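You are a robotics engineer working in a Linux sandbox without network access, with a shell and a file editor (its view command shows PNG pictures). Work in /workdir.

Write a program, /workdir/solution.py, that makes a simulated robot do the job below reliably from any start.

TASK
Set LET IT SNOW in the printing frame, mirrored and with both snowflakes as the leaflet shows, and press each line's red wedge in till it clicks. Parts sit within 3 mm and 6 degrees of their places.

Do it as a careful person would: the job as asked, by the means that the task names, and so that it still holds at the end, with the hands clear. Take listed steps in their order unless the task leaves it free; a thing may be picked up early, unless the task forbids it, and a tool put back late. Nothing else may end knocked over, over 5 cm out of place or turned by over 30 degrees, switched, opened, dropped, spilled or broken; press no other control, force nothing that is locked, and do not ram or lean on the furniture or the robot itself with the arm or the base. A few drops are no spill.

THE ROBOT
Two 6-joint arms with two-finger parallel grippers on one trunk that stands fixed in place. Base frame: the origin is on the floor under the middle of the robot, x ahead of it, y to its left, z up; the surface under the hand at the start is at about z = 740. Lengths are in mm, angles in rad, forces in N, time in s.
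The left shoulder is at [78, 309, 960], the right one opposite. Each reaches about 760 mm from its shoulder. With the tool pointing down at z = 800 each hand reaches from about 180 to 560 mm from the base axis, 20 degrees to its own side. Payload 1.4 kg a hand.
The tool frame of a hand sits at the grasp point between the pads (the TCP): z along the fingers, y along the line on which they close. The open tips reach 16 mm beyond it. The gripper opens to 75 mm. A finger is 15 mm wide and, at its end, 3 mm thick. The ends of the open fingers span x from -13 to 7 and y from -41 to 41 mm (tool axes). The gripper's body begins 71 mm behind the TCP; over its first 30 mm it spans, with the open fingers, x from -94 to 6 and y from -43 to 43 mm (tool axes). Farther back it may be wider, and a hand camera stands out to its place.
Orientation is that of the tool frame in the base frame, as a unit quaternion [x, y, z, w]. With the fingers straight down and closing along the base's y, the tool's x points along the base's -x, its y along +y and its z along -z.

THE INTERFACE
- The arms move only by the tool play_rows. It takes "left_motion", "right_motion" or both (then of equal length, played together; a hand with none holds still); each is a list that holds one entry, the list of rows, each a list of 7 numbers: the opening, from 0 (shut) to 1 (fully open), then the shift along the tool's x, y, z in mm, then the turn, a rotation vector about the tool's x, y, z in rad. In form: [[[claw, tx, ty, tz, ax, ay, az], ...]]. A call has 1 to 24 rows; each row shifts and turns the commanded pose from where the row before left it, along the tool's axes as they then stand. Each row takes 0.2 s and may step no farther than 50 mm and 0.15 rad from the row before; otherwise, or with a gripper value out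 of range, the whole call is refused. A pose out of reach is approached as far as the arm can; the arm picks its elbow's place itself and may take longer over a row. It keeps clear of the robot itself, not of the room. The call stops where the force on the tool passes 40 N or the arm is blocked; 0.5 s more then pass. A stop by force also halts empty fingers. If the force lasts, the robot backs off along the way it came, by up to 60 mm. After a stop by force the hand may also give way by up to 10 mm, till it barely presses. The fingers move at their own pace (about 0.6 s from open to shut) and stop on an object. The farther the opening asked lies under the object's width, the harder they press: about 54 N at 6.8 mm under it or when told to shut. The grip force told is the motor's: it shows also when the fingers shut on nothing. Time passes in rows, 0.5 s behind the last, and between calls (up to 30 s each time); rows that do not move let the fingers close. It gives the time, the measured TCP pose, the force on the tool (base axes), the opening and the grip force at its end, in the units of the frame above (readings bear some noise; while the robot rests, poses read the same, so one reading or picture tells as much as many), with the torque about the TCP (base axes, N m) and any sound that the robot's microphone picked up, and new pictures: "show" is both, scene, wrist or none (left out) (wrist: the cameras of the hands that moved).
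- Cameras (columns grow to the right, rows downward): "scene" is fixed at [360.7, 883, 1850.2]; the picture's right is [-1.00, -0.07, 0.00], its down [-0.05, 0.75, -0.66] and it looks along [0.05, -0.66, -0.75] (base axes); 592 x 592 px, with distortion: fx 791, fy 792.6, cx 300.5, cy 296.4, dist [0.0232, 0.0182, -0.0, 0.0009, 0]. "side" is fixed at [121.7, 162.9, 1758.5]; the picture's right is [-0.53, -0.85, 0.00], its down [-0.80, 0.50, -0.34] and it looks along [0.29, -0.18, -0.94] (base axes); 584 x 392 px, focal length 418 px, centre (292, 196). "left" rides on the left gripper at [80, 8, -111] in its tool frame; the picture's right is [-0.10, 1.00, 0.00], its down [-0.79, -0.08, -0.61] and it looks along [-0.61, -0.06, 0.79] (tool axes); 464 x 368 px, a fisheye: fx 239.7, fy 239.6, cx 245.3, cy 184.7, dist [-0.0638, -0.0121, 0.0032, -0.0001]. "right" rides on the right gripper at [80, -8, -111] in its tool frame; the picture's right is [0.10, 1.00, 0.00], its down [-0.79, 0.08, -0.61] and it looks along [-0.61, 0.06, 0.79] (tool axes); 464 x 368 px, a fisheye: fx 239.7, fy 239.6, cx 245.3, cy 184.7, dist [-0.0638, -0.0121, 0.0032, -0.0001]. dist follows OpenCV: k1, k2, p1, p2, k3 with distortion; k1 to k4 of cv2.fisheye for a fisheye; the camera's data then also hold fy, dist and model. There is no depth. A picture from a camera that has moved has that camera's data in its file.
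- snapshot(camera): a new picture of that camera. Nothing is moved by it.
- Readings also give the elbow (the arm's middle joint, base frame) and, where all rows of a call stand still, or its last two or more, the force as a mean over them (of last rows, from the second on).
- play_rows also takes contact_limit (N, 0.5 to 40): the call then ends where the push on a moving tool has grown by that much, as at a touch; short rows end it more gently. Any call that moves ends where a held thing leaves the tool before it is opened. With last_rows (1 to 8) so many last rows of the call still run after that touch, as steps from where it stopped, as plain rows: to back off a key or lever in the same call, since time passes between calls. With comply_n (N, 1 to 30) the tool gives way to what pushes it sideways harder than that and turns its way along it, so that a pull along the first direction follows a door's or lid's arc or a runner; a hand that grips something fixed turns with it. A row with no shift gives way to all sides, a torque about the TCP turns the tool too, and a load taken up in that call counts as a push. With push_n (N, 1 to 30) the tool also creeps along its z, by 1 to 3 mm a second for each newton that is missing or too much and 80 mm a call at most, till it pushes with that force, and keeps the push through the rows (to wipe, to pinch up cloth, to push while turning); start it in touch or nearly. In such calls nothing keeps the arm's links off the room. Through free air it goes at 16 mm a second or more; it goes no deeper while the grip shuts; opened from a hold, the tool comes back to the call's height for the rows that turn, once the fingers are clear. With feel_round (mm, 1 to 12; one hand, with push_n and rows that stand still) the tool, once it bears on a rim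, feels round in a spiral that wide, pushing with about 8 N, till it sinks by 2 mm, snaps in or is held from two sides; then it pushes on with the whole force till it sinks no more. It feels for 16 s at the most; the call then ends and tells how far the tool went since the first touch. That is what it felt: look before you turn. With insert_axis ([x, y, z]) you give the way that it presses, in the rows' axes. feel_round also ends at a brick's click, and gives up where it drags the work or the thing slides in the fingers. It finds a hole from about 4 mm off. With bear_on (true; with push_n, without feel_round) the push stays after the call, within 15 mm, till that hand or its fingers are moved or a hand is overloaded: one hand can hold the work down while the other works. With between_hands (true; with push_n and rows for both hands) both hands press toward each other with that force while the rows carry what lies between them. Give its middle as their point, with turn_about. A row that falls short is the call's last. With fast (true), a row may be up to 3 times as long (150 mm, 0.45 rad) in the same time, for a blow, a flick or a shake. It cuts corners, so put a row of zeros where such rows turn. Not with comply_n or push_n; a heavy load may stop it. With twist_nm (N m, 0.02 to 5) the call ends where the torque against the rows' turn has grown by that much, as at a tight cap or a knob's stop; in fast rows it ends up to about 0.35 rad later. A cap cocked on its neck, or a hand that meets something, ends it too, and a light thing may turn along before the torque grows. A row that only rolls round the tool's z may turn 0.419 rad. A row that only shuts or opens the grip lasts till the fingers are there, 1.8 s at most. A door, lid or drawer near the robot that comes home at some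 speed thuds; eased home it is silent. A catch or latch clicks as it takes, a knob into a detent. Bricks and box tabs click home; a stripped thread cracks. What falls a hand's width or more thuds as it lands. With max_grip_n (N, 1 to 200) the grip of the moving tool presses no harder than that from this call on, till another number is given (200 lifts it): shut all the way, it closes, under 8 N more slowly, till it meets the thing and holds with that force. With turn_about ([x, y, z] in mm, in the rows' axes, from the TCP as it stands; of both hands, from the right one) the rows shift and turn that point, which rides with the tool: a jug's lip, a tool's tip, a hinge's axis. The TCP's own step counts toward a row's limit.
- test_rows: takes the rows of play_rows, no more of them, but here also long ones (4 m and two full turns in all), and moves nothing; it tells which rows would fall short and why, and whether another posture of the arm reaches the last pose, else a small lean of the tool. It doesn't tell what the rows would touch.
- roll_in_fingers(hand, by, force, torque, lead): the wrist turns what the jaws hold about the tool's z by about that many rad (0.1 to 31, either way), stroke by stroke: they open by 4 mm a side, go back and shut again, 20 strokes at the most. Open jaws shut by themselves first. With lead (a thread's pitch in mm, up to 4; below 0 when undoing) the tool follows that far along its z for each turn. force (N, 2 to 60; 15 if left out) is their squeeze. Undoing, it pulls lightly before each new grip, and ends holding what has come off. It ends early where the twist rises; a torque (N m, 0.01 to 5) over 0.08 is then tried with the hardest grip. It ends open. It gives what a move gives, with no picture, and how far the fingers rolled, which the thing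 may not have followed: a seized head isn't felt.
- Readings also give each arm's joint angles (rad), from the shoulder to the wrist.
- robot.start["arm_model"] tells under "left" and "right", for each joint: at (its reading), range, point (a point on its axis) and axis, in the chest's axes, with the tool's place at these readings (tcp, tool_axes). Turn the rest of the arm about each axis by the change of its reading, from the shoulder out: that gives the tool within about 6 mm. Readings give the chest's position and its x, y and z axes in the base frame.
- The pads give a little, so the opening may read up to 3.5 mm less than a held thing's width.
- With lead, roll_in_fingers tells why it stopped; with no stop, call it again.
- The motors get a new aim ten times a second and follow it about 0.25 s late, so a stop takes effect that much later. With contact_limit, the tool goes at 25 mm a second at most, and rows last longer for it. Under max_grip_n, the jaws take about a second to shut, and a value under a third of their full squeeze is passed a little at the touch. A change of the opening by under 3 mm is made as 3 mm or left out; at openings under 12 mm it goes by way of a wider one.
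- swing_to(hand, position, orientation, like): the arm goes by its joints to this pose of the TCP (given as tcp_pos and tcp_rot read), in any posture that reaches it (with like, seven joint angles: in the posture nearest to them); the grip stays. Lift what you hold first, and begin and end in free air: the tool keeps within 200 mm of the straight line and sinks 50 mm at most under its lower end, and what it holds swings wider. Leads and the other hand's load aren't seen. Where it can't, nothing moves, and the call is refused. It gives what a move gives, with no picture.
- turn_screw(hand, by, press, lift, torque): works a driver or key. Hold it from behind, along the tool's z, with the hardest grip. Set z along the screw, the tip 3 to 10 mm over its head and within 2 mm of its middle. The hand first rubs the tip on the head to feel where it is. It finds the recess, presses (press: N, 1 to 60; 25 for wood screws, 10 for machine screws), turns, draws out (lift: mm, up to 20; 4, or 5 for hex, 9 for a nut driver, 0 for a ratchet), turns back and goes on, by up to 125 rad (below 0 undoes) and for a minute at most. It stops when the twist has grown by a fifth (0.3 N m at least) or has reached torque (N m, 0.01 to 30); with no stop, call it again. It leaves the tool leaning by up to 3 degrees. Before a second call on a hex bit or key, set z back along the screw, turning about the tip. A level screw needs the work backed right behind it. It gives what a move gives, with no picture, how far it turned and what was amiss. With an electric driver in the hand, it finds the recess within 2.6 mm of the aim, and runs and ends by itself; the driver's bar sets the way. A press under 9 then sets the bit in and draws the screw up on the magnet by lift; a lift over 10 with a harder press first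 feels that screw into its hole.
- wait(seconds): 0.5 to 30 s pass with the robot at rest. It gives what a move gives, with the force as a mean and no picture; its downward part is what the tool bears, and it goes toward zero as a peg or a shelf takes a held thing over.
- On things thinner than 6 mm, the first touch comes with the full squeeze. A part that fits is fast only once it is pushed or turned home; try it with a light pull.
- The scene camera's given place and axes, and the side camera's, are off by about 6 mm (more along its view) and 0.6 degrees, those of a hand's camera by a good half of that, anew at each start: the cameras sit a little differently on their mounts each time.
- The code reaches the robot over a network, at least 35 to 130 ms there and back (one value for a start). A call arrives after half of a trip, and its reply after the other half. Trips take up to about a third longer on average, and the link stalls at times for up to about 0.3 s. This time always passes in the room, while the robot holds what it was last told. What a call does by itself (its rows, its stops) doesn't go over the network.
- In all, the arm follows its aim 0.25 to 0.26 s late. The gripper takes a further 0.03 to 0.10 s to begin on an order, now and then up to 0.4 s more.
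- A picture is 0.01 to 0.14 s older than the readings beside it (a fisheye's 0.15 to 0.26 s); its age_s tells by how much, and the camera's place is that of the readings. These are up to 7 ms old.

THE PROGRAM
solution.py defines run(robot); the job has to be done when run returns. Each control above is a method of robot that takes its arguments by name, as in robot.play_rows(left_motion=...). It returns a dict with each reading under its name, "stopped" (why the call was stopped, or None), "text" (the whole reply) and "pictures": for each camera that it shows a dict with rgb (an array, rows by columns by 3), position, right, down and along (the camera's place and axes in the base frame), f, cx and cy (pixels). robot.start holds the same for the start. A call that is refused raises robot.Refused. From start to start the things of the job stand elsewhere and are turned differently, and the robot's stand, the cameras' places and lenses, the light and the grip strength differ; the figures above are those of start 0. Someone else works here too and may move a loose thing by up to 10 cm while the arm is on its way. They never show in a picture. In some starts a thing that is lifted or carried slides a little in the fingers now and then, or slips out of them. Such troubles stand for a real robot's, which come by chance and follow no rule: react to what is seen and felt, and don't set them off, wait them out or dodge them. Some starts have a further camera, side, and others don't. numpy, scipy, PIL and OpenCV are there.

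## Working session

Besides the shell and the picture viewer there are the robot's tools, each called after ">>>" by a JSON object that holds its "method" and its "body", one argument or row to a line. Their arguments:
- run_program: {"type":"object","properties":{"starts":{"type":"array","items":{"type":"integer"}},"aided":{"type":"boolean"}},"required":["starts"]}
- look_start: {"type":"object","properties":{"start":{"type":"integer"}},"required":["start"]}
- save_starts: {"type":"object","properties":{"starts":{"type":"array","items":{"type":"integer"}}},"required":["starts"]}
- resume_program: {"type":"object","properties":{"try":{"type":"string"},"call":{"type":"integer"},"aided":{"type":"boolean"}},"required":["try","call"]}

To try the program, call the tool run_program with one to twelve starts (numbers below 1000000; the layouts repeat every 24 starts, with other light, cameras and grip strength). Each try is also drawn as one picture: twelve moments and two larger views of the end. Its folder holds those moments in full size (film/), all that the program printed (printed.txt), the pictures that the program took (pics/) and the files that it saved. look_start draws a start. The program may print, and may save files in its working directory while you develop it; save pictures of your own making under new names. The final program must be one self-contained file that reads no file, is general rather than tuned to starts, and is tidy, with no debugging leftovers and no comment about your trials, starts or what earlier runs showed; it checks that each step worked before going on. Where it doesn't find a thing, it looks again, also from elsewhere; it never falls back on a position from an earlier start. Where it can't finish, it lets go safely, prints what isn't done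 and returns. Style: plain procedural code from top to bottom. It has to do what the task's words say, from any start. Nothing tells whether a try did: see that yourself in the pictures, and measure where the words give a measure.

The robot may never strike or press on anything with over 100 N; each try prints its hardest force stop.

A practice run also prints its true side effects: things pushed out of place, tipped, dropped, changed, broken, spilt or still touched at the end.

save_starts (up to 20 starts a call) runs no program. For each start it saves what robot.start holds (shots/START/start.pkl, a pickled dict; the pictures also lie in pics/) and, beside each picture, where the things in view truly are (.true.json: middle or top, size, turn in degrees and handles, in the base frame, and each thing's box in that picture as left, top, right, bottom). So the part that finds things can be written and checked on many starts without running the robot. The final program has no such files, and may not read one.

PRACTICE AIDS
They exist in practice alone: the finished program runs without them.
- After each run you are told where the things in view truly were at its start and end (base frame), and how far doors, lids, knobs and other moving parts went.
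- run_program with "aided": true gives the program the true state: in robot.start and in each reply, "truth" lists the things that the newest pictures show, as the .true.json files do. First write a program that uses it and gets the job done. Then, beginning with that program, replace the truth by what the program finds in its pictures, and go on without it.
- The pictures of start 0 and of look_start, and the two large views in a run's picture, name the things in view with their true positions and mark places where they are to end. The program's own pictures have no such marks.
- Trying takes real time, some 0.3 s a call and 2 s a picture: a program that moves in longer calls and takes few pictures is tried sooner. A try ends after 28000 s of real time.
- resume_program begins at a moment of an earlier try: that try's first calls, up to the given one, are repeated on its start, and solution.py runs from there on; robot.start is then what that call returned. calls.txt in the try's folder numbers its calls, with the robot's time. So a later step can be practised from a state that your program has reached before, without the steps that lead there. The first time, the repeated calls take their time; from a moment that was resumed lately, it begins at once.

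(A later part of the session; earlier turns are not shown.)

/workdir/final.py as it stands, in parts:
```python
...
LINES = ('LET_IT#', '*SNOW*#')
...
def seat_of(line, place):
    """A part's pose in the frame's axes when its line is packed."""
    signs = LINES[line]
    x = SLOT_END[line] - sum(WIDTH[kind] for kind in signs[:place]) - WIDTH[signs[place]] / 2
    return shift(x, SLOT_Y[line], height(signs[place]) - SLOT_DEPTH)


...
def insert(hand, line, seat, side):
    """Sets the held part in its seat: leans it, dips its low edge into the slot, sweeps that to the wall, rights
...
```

View /tmp/end033.png

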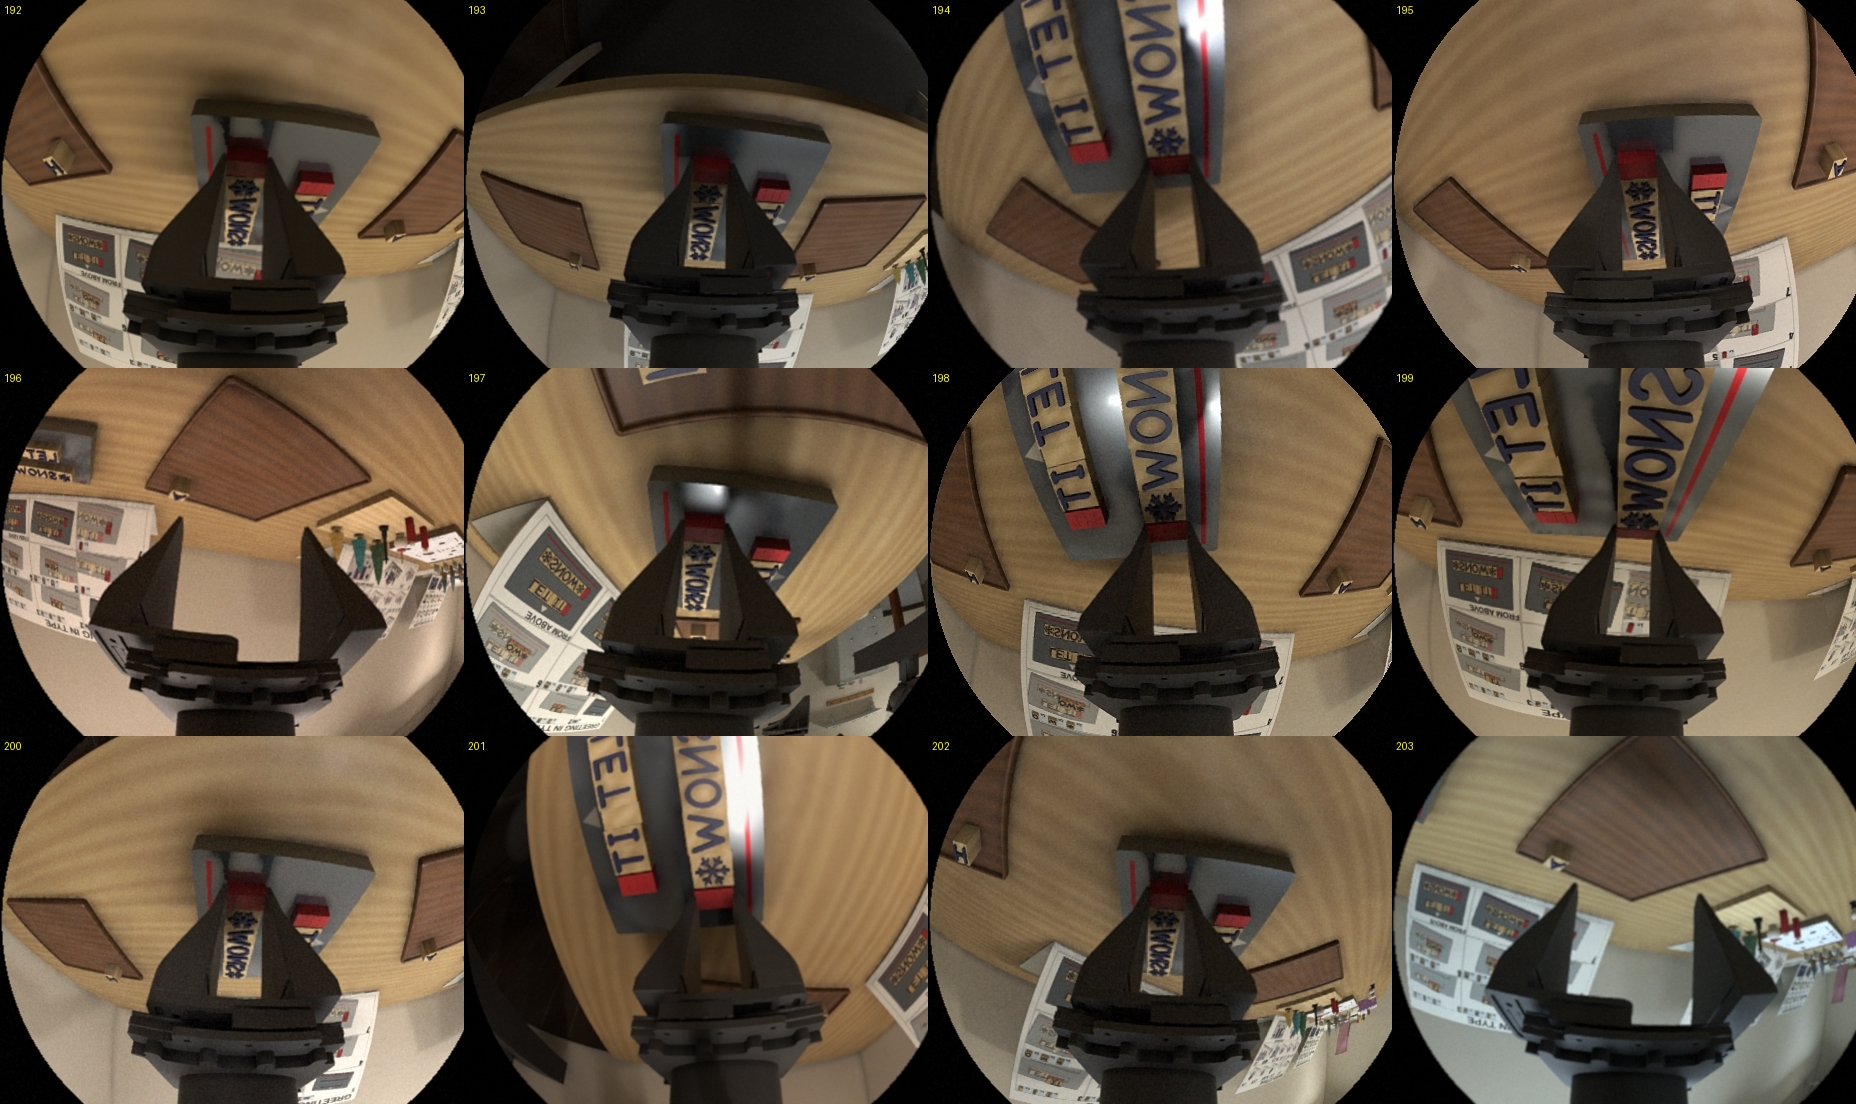

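```bash
cd /workdir && python3 - <<'E'
import glob
from PIL import Image, ImageDraw
ds=sorted(glob.glob('runs/033_*'))
for d in ds:
    im=Image.open(d+'/film.png').convert('RGB').crop((100,600,1240,1000))
    im=im.resize((int(1140*1.7),680),Image.LANCZOS)
    ImageDraw.Draw(im).text((4,4),d[-3:],fill=(255,255,255))
    im.save('/tmp/e%s.png'%d[-3:])
E
```

```text
(no output)
```

View /tmp/e196.png

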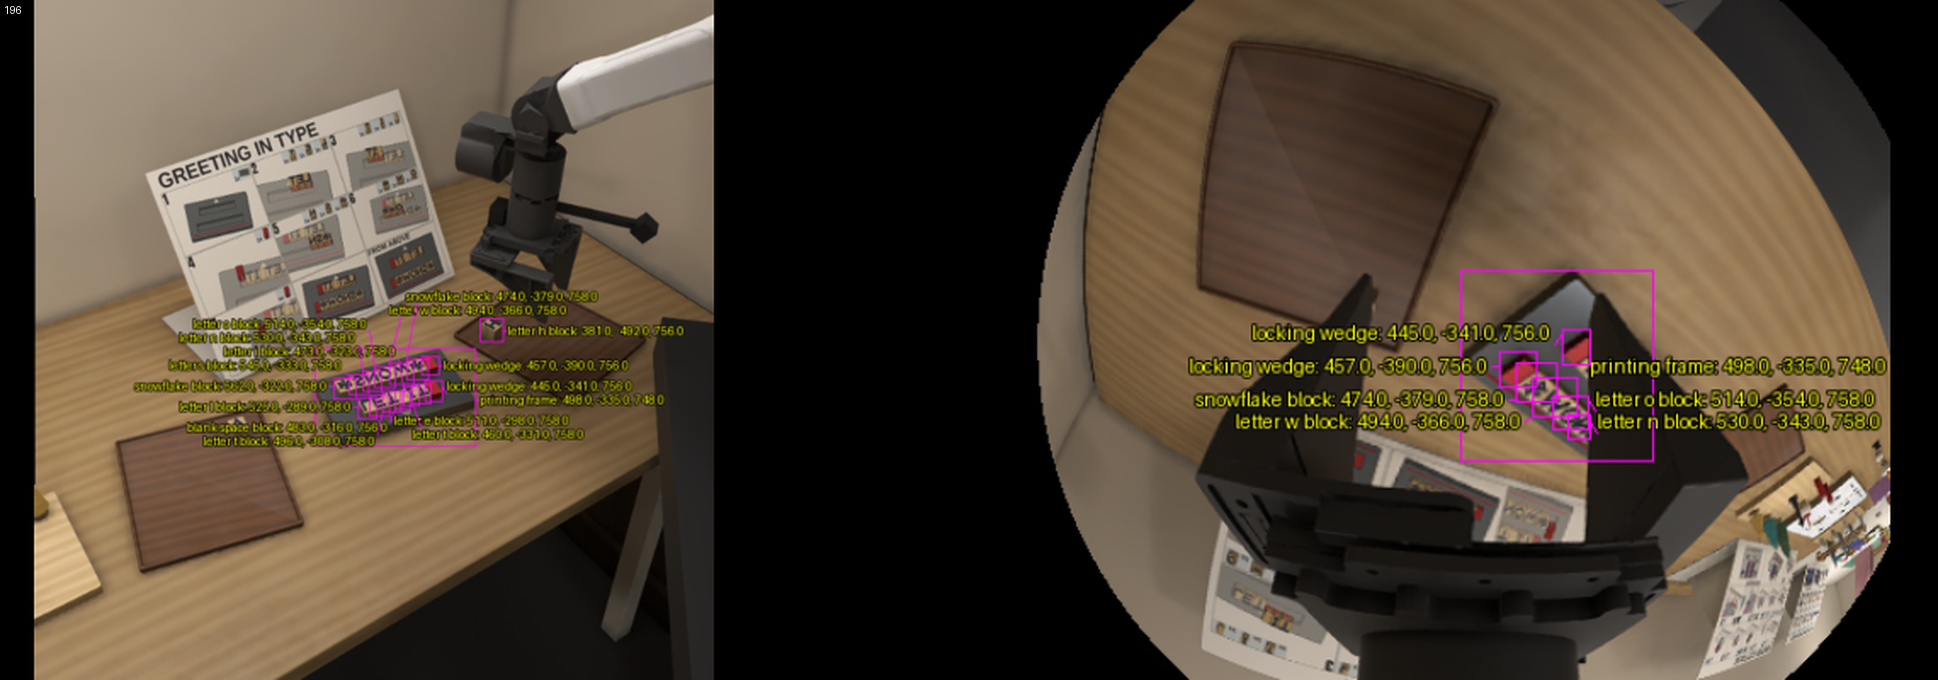

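View /tmp/e203.png

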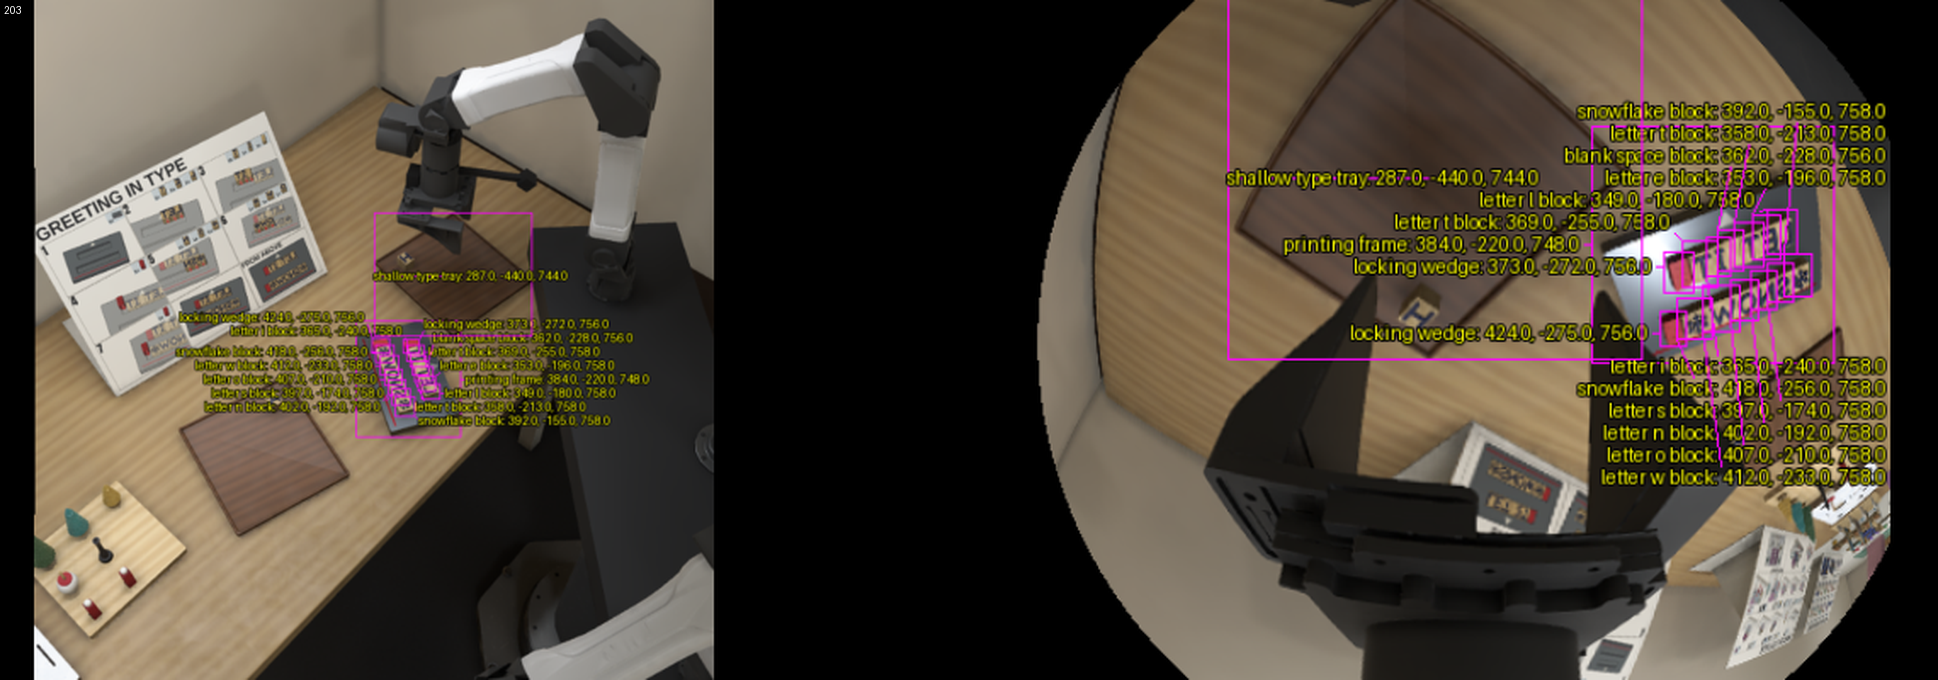

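View /tmp/e193.png

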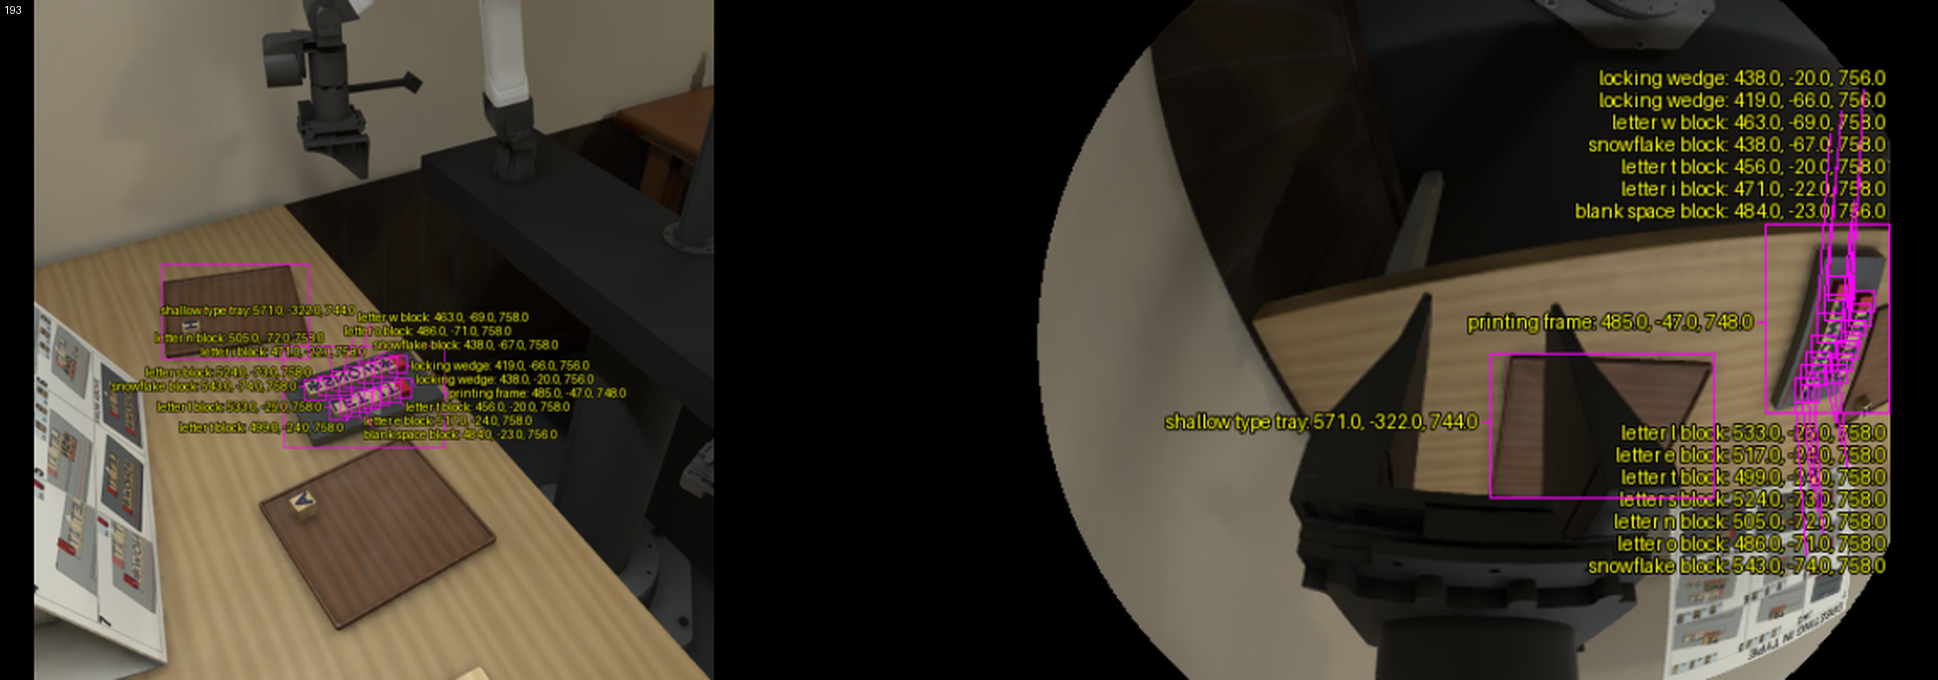

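View /tmp/e194.png

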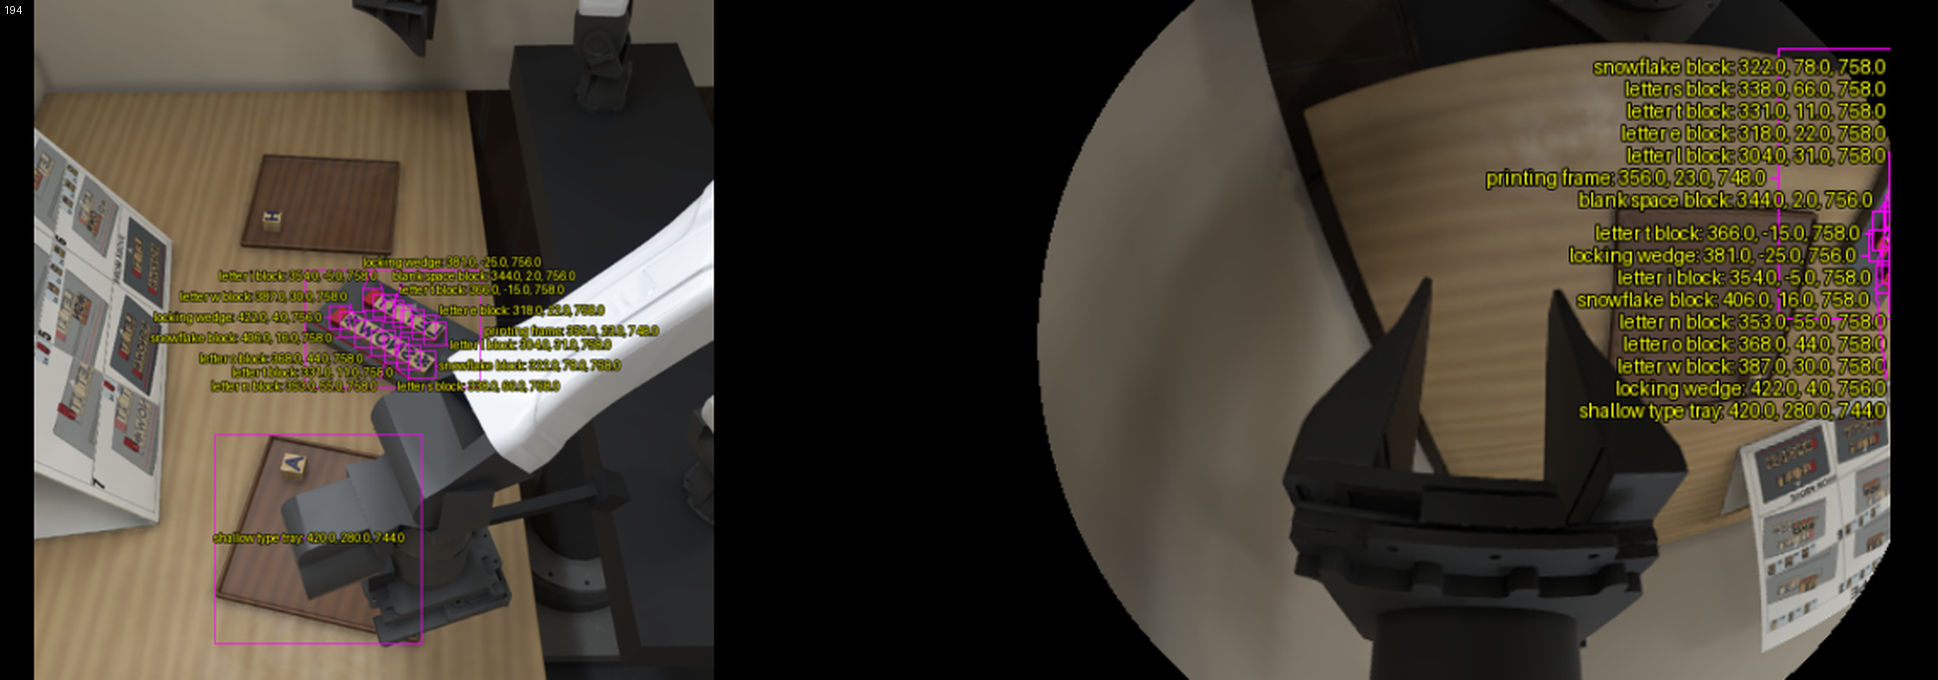

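View /tmp/e195.png

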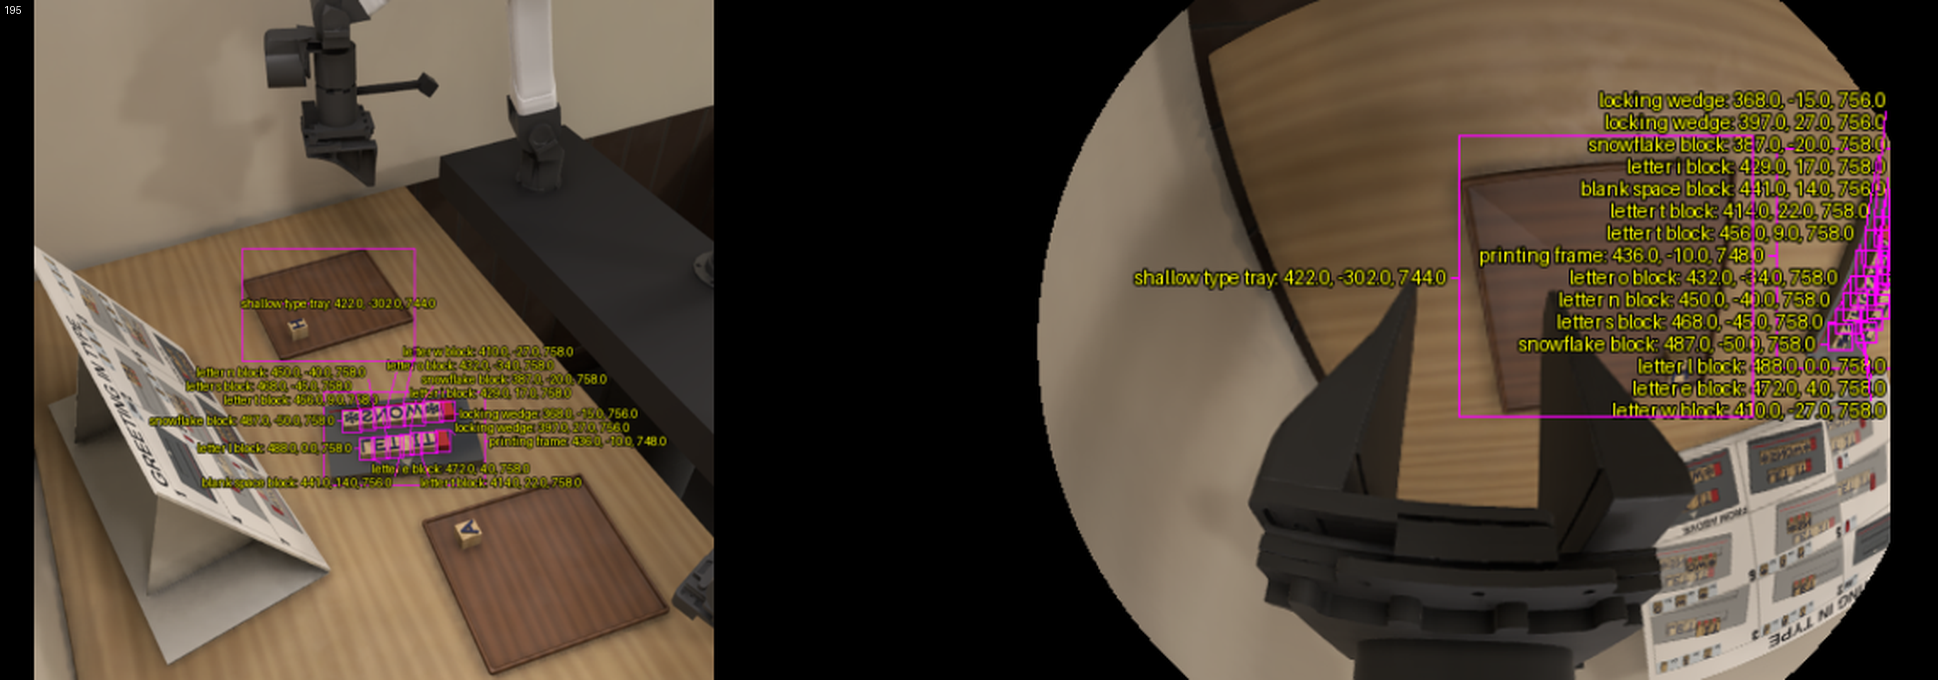

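View /tmp/e197.png

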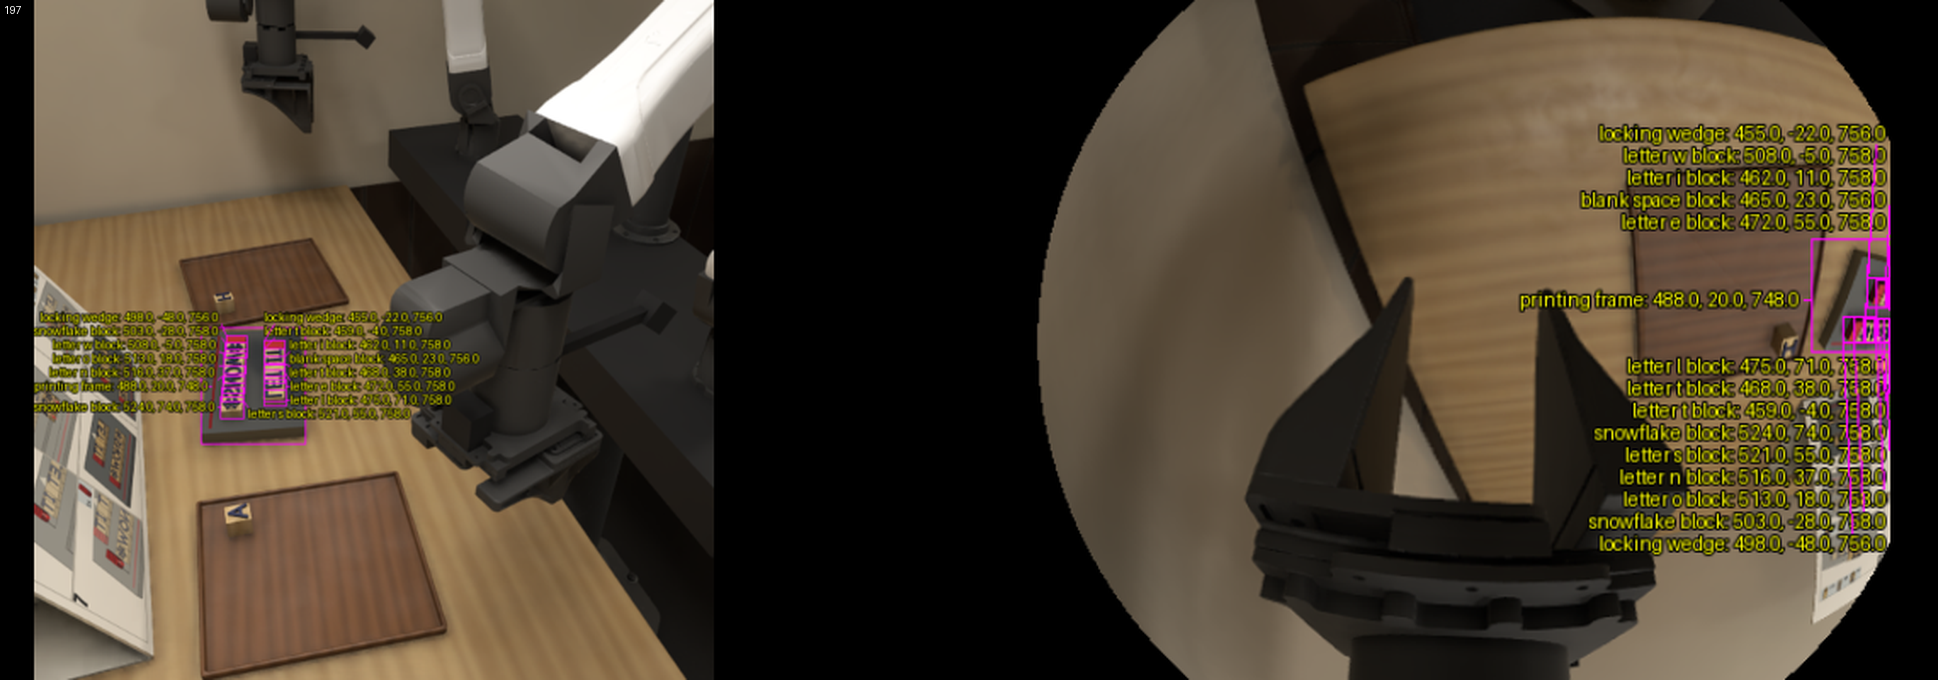

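View /tmp/e198.png

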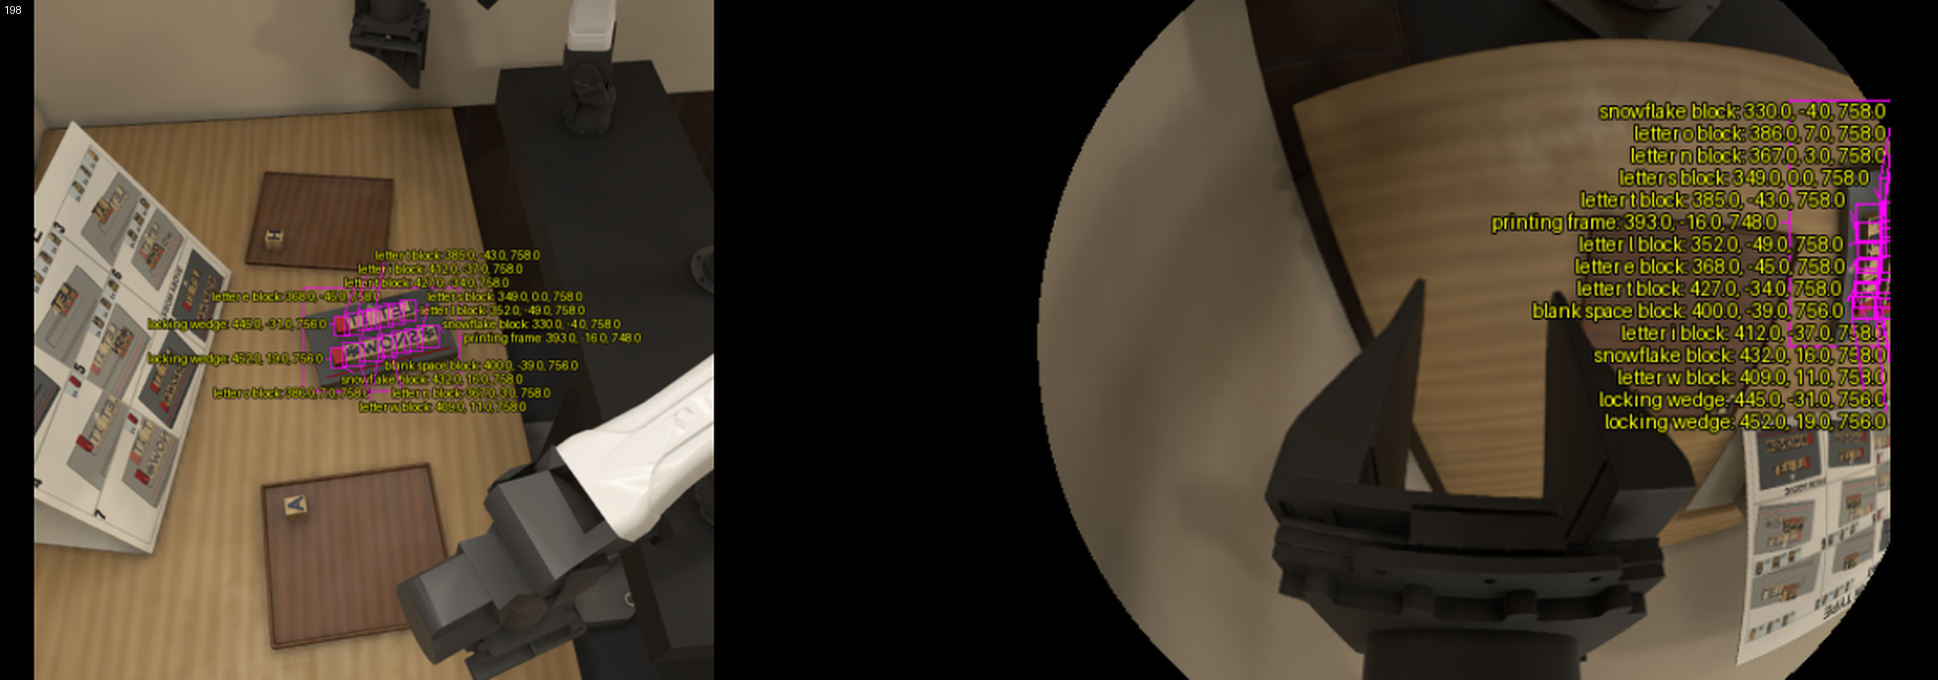

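View /tmp/e199.png

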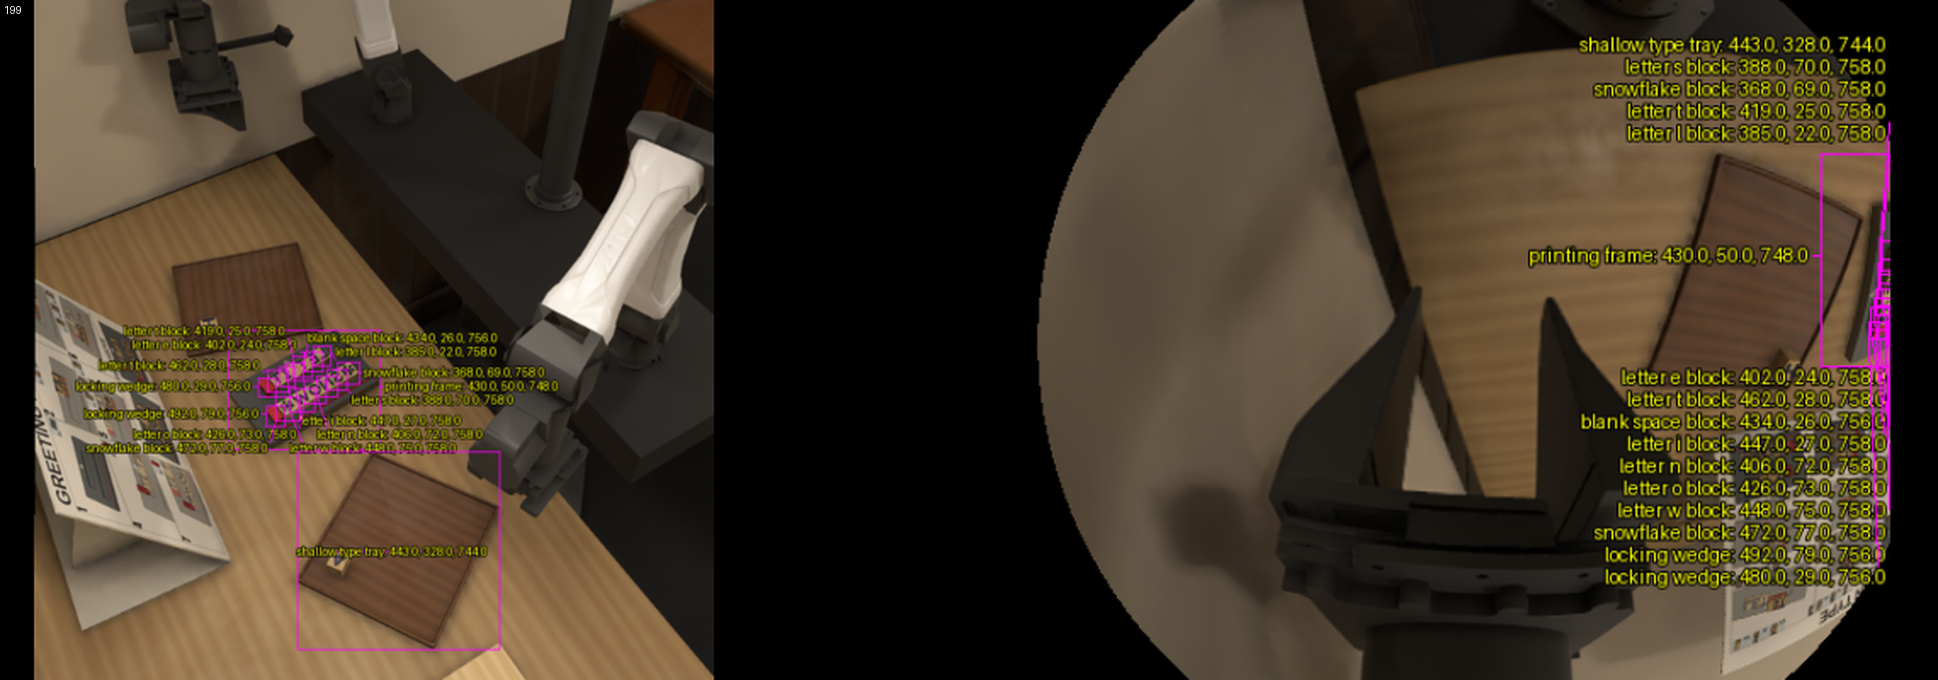

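View /tmp/e200.png

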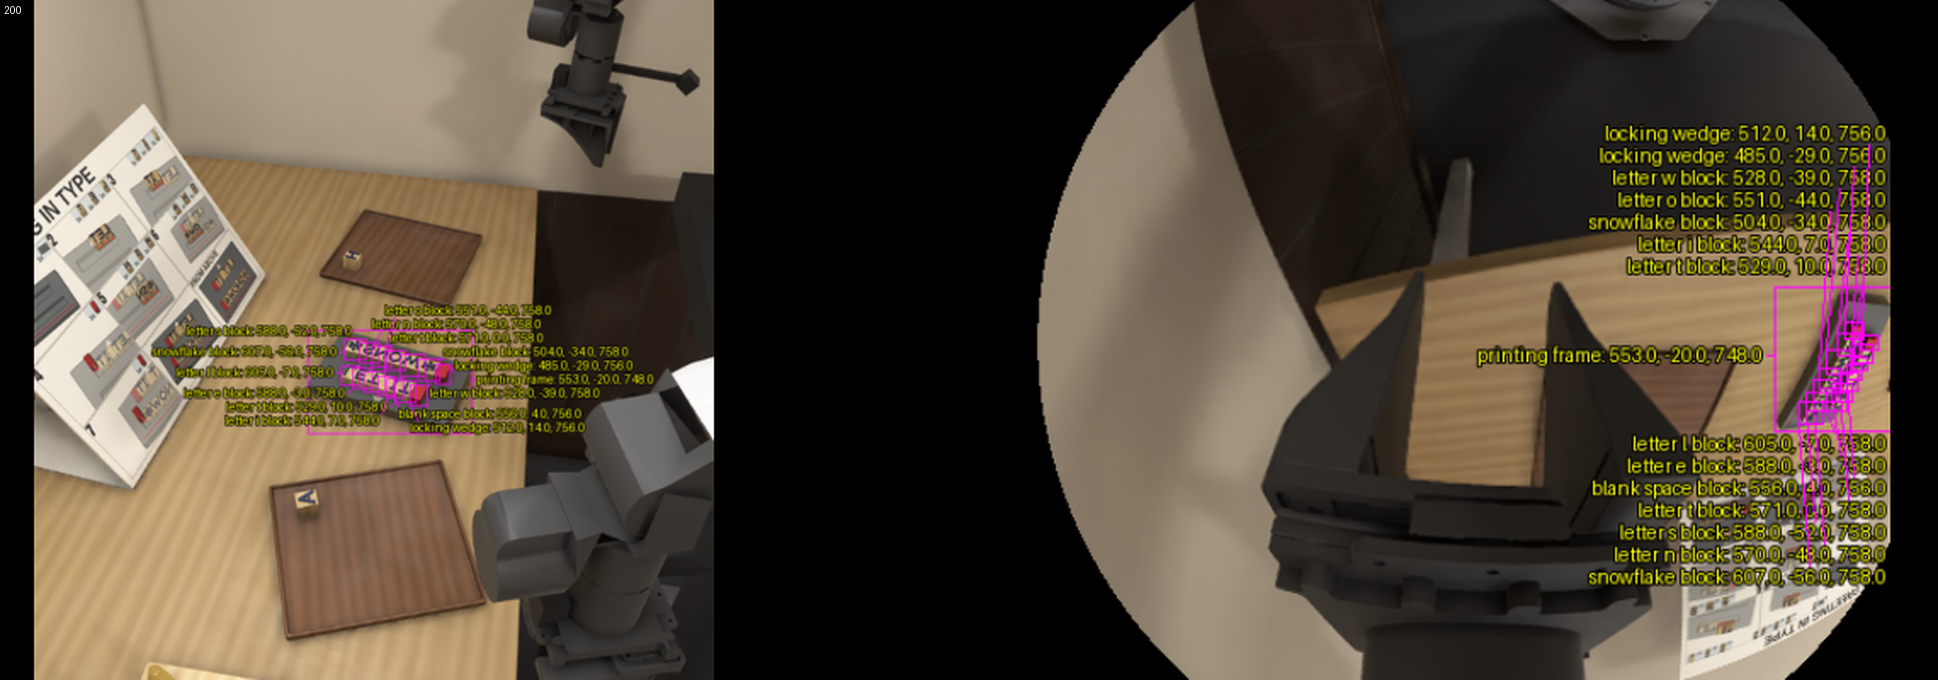

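View /tmp/e201.png

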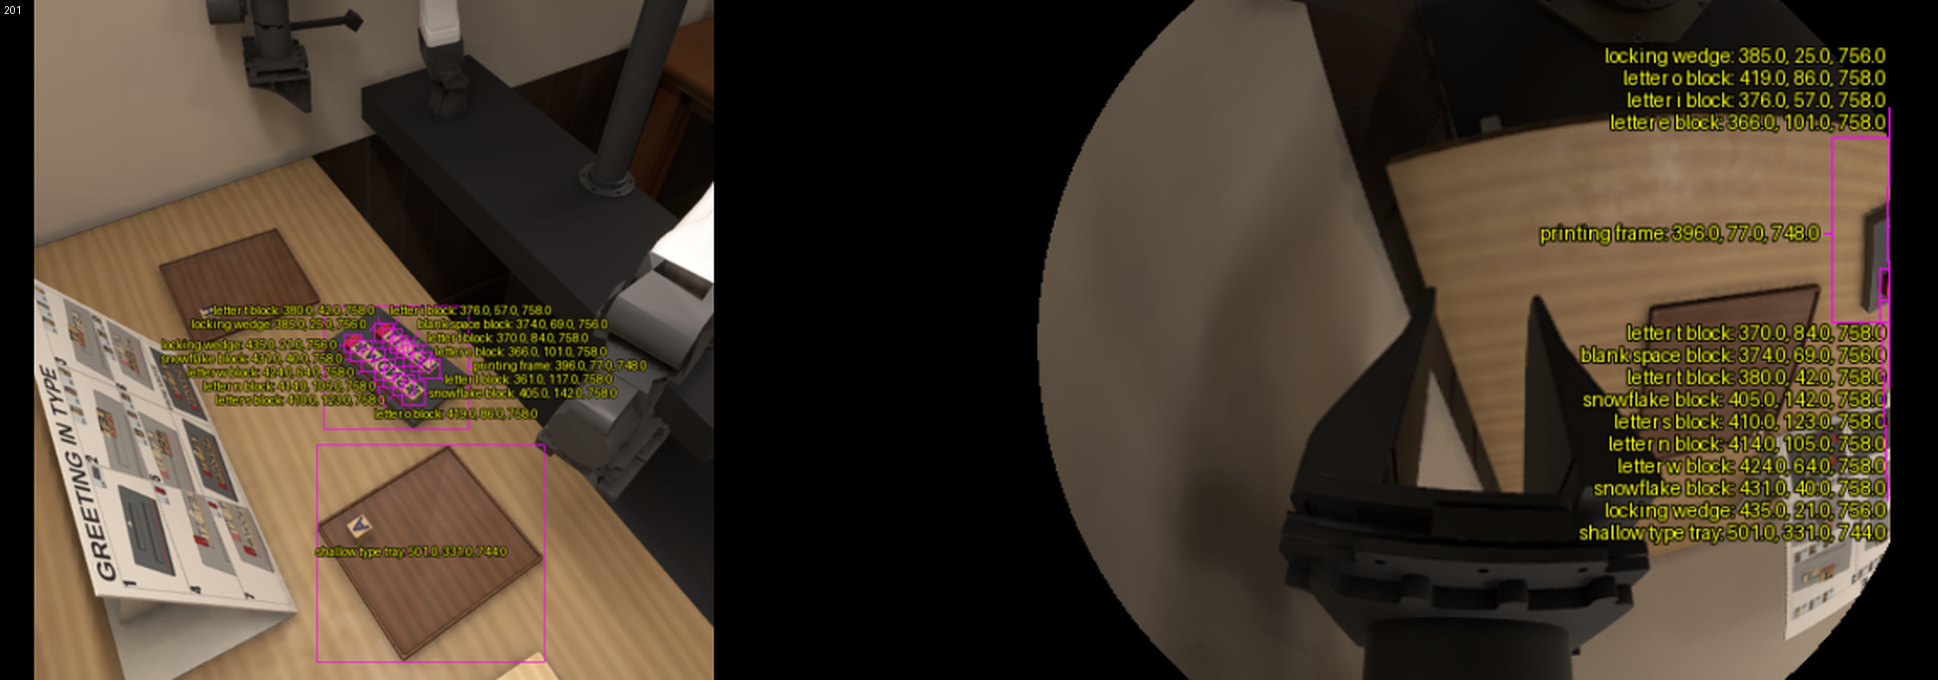

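View /tmp/e202.png

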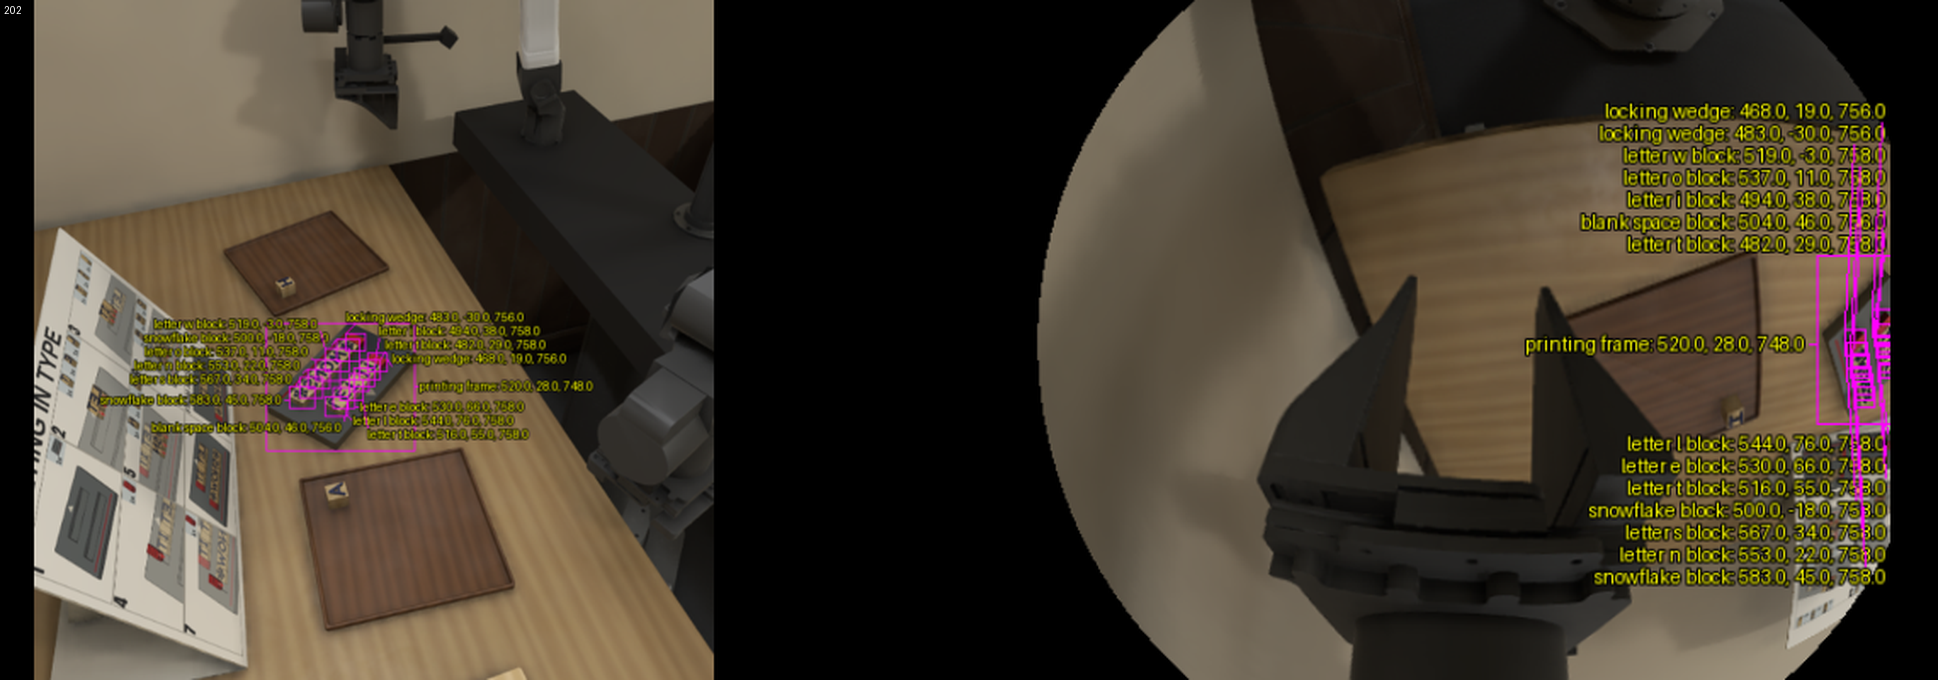

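```bash
cd /workdir && cat > /tmp/m33.py <<'E'
import sys; sys.path.insert(0,'/workdir')
import numpy as np
from final import seat_of, LINES
print(LINES)
D='''192;549 32;595 58;579 57;561 56;545 56;533 55;517 54;500 53;611 11;591 10;572 9;553 8;530 7;506 5;486 5
193;485 -47;533 -25;517 -24;499 -24;484 -23;471 -22;456 -20;438 -20;543 -74;524 -73;505 -72;486 -71;463 -69;438 -67;419 -66
194;356 23;304 31;318 22;331 11;344 2;354 -5;366 -15;381 -25;322 78;338 66;353 55;368 44;387 30;406 16;422 4
195;436 -10;488 0;472 4;456 9;441 14;429 17;414 22;397 27;487 -50;468 -45;450 -40;432 -34;410 -27;387 -20;368 -15
196;498 -335;525 -289;511 -298;496 -308;483 -316;473 -323;460 -331;445 -341;562 -322;545 -333;530 -343;514 -354;494 -366;474 -379;457 -390
197;488 20;475 71;472 55;468 38;465 23;462 11;459 -4;455 -22;524 74;521 55;516 37;513 18;508 -5;503 -28;498 -48
198;393 -16;352 -49;368 -45;385 -43;400 -39;412 -37;427 -34;445 -31;330 -4;349 0;367 3;386 7;409 11;432 16;452 19
199;430 50;385 22;402 24;419 25;434 26;447 27;462 28;480 29;368 69;388 70;406 72;426 73;448 75;472 77;492 79
200;553 -20;605 -7;588 -3;571 0;556 4;544 7;529 10;512 14;607 -56;588 -52;570 -48;551 -44;528 -39;504 -34;485 -29
201;396 77;361 117;366 101;370 84;374 69;376 57;380 42;385 25;405 142;410 123;414 105;419 86;424 64;431 40;435 21
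202;520 28;544 76;530 66;516 55;504 46;494 38;482 29;468 19;583 45;567 34;553 22;537 11;519 -3;500 -18;483 -30
203;384 -220;349 -180;353 -196;358 -213;362 -228;365 -240;369 -255;373 -272;392 -155;397 -174;402 -192;407 -210;412 -233;418 -256;424 -275'''
K=[k for l in (0,1) for k in LINES[l]]
S=np.array([seat_of(l,p)[:2,3] for l in (0,1) for p in range(len(LINES[l]))])
for r in D.split('\n'):
    s,*it=r.split(';'); v=np.array([i.split() for i in it],float); u=v[1:]-v[0]
    a=np.arctan2((S[:,0]*u[:,1]-S[:,1]*u[:,0]).sum(),(S*u).sum())
    R=np.array([[np.cos(a),-np.sin(a)],[np.sin(a),np.cos(a)]])
    e=np.linalg.norm(u@R-S,axis=1)
    print(s,'worst',e.max().round(1),K[e.argmax()],'mean',e.mean().round(1))
E
python3 /tmp/m33.py; cmp solution.py runs/033_start203/solution.py && echo unchanged
```

```text
('LET_IT#', '*SNOW*#')
192 worst 2.0 # mean 0.7
193 worst 2.7 # mean 1.0
194 worst 2.7 # mean 0.8
195 worst 2.1 # mean 0.7
196 worst 1.9 # mean 0.6
197 worst 2.1 # mean 1.0
198 worst 2.4 # mean 0.7
199 worst 2.5 # mean 0.7
200 worst 2.0 # mean 0.7
201 worst 1.9 # mean 0.8
202 worst 2.0 # mean 0.8
203 worst 1.6 # mean 0.9
unchanged
```

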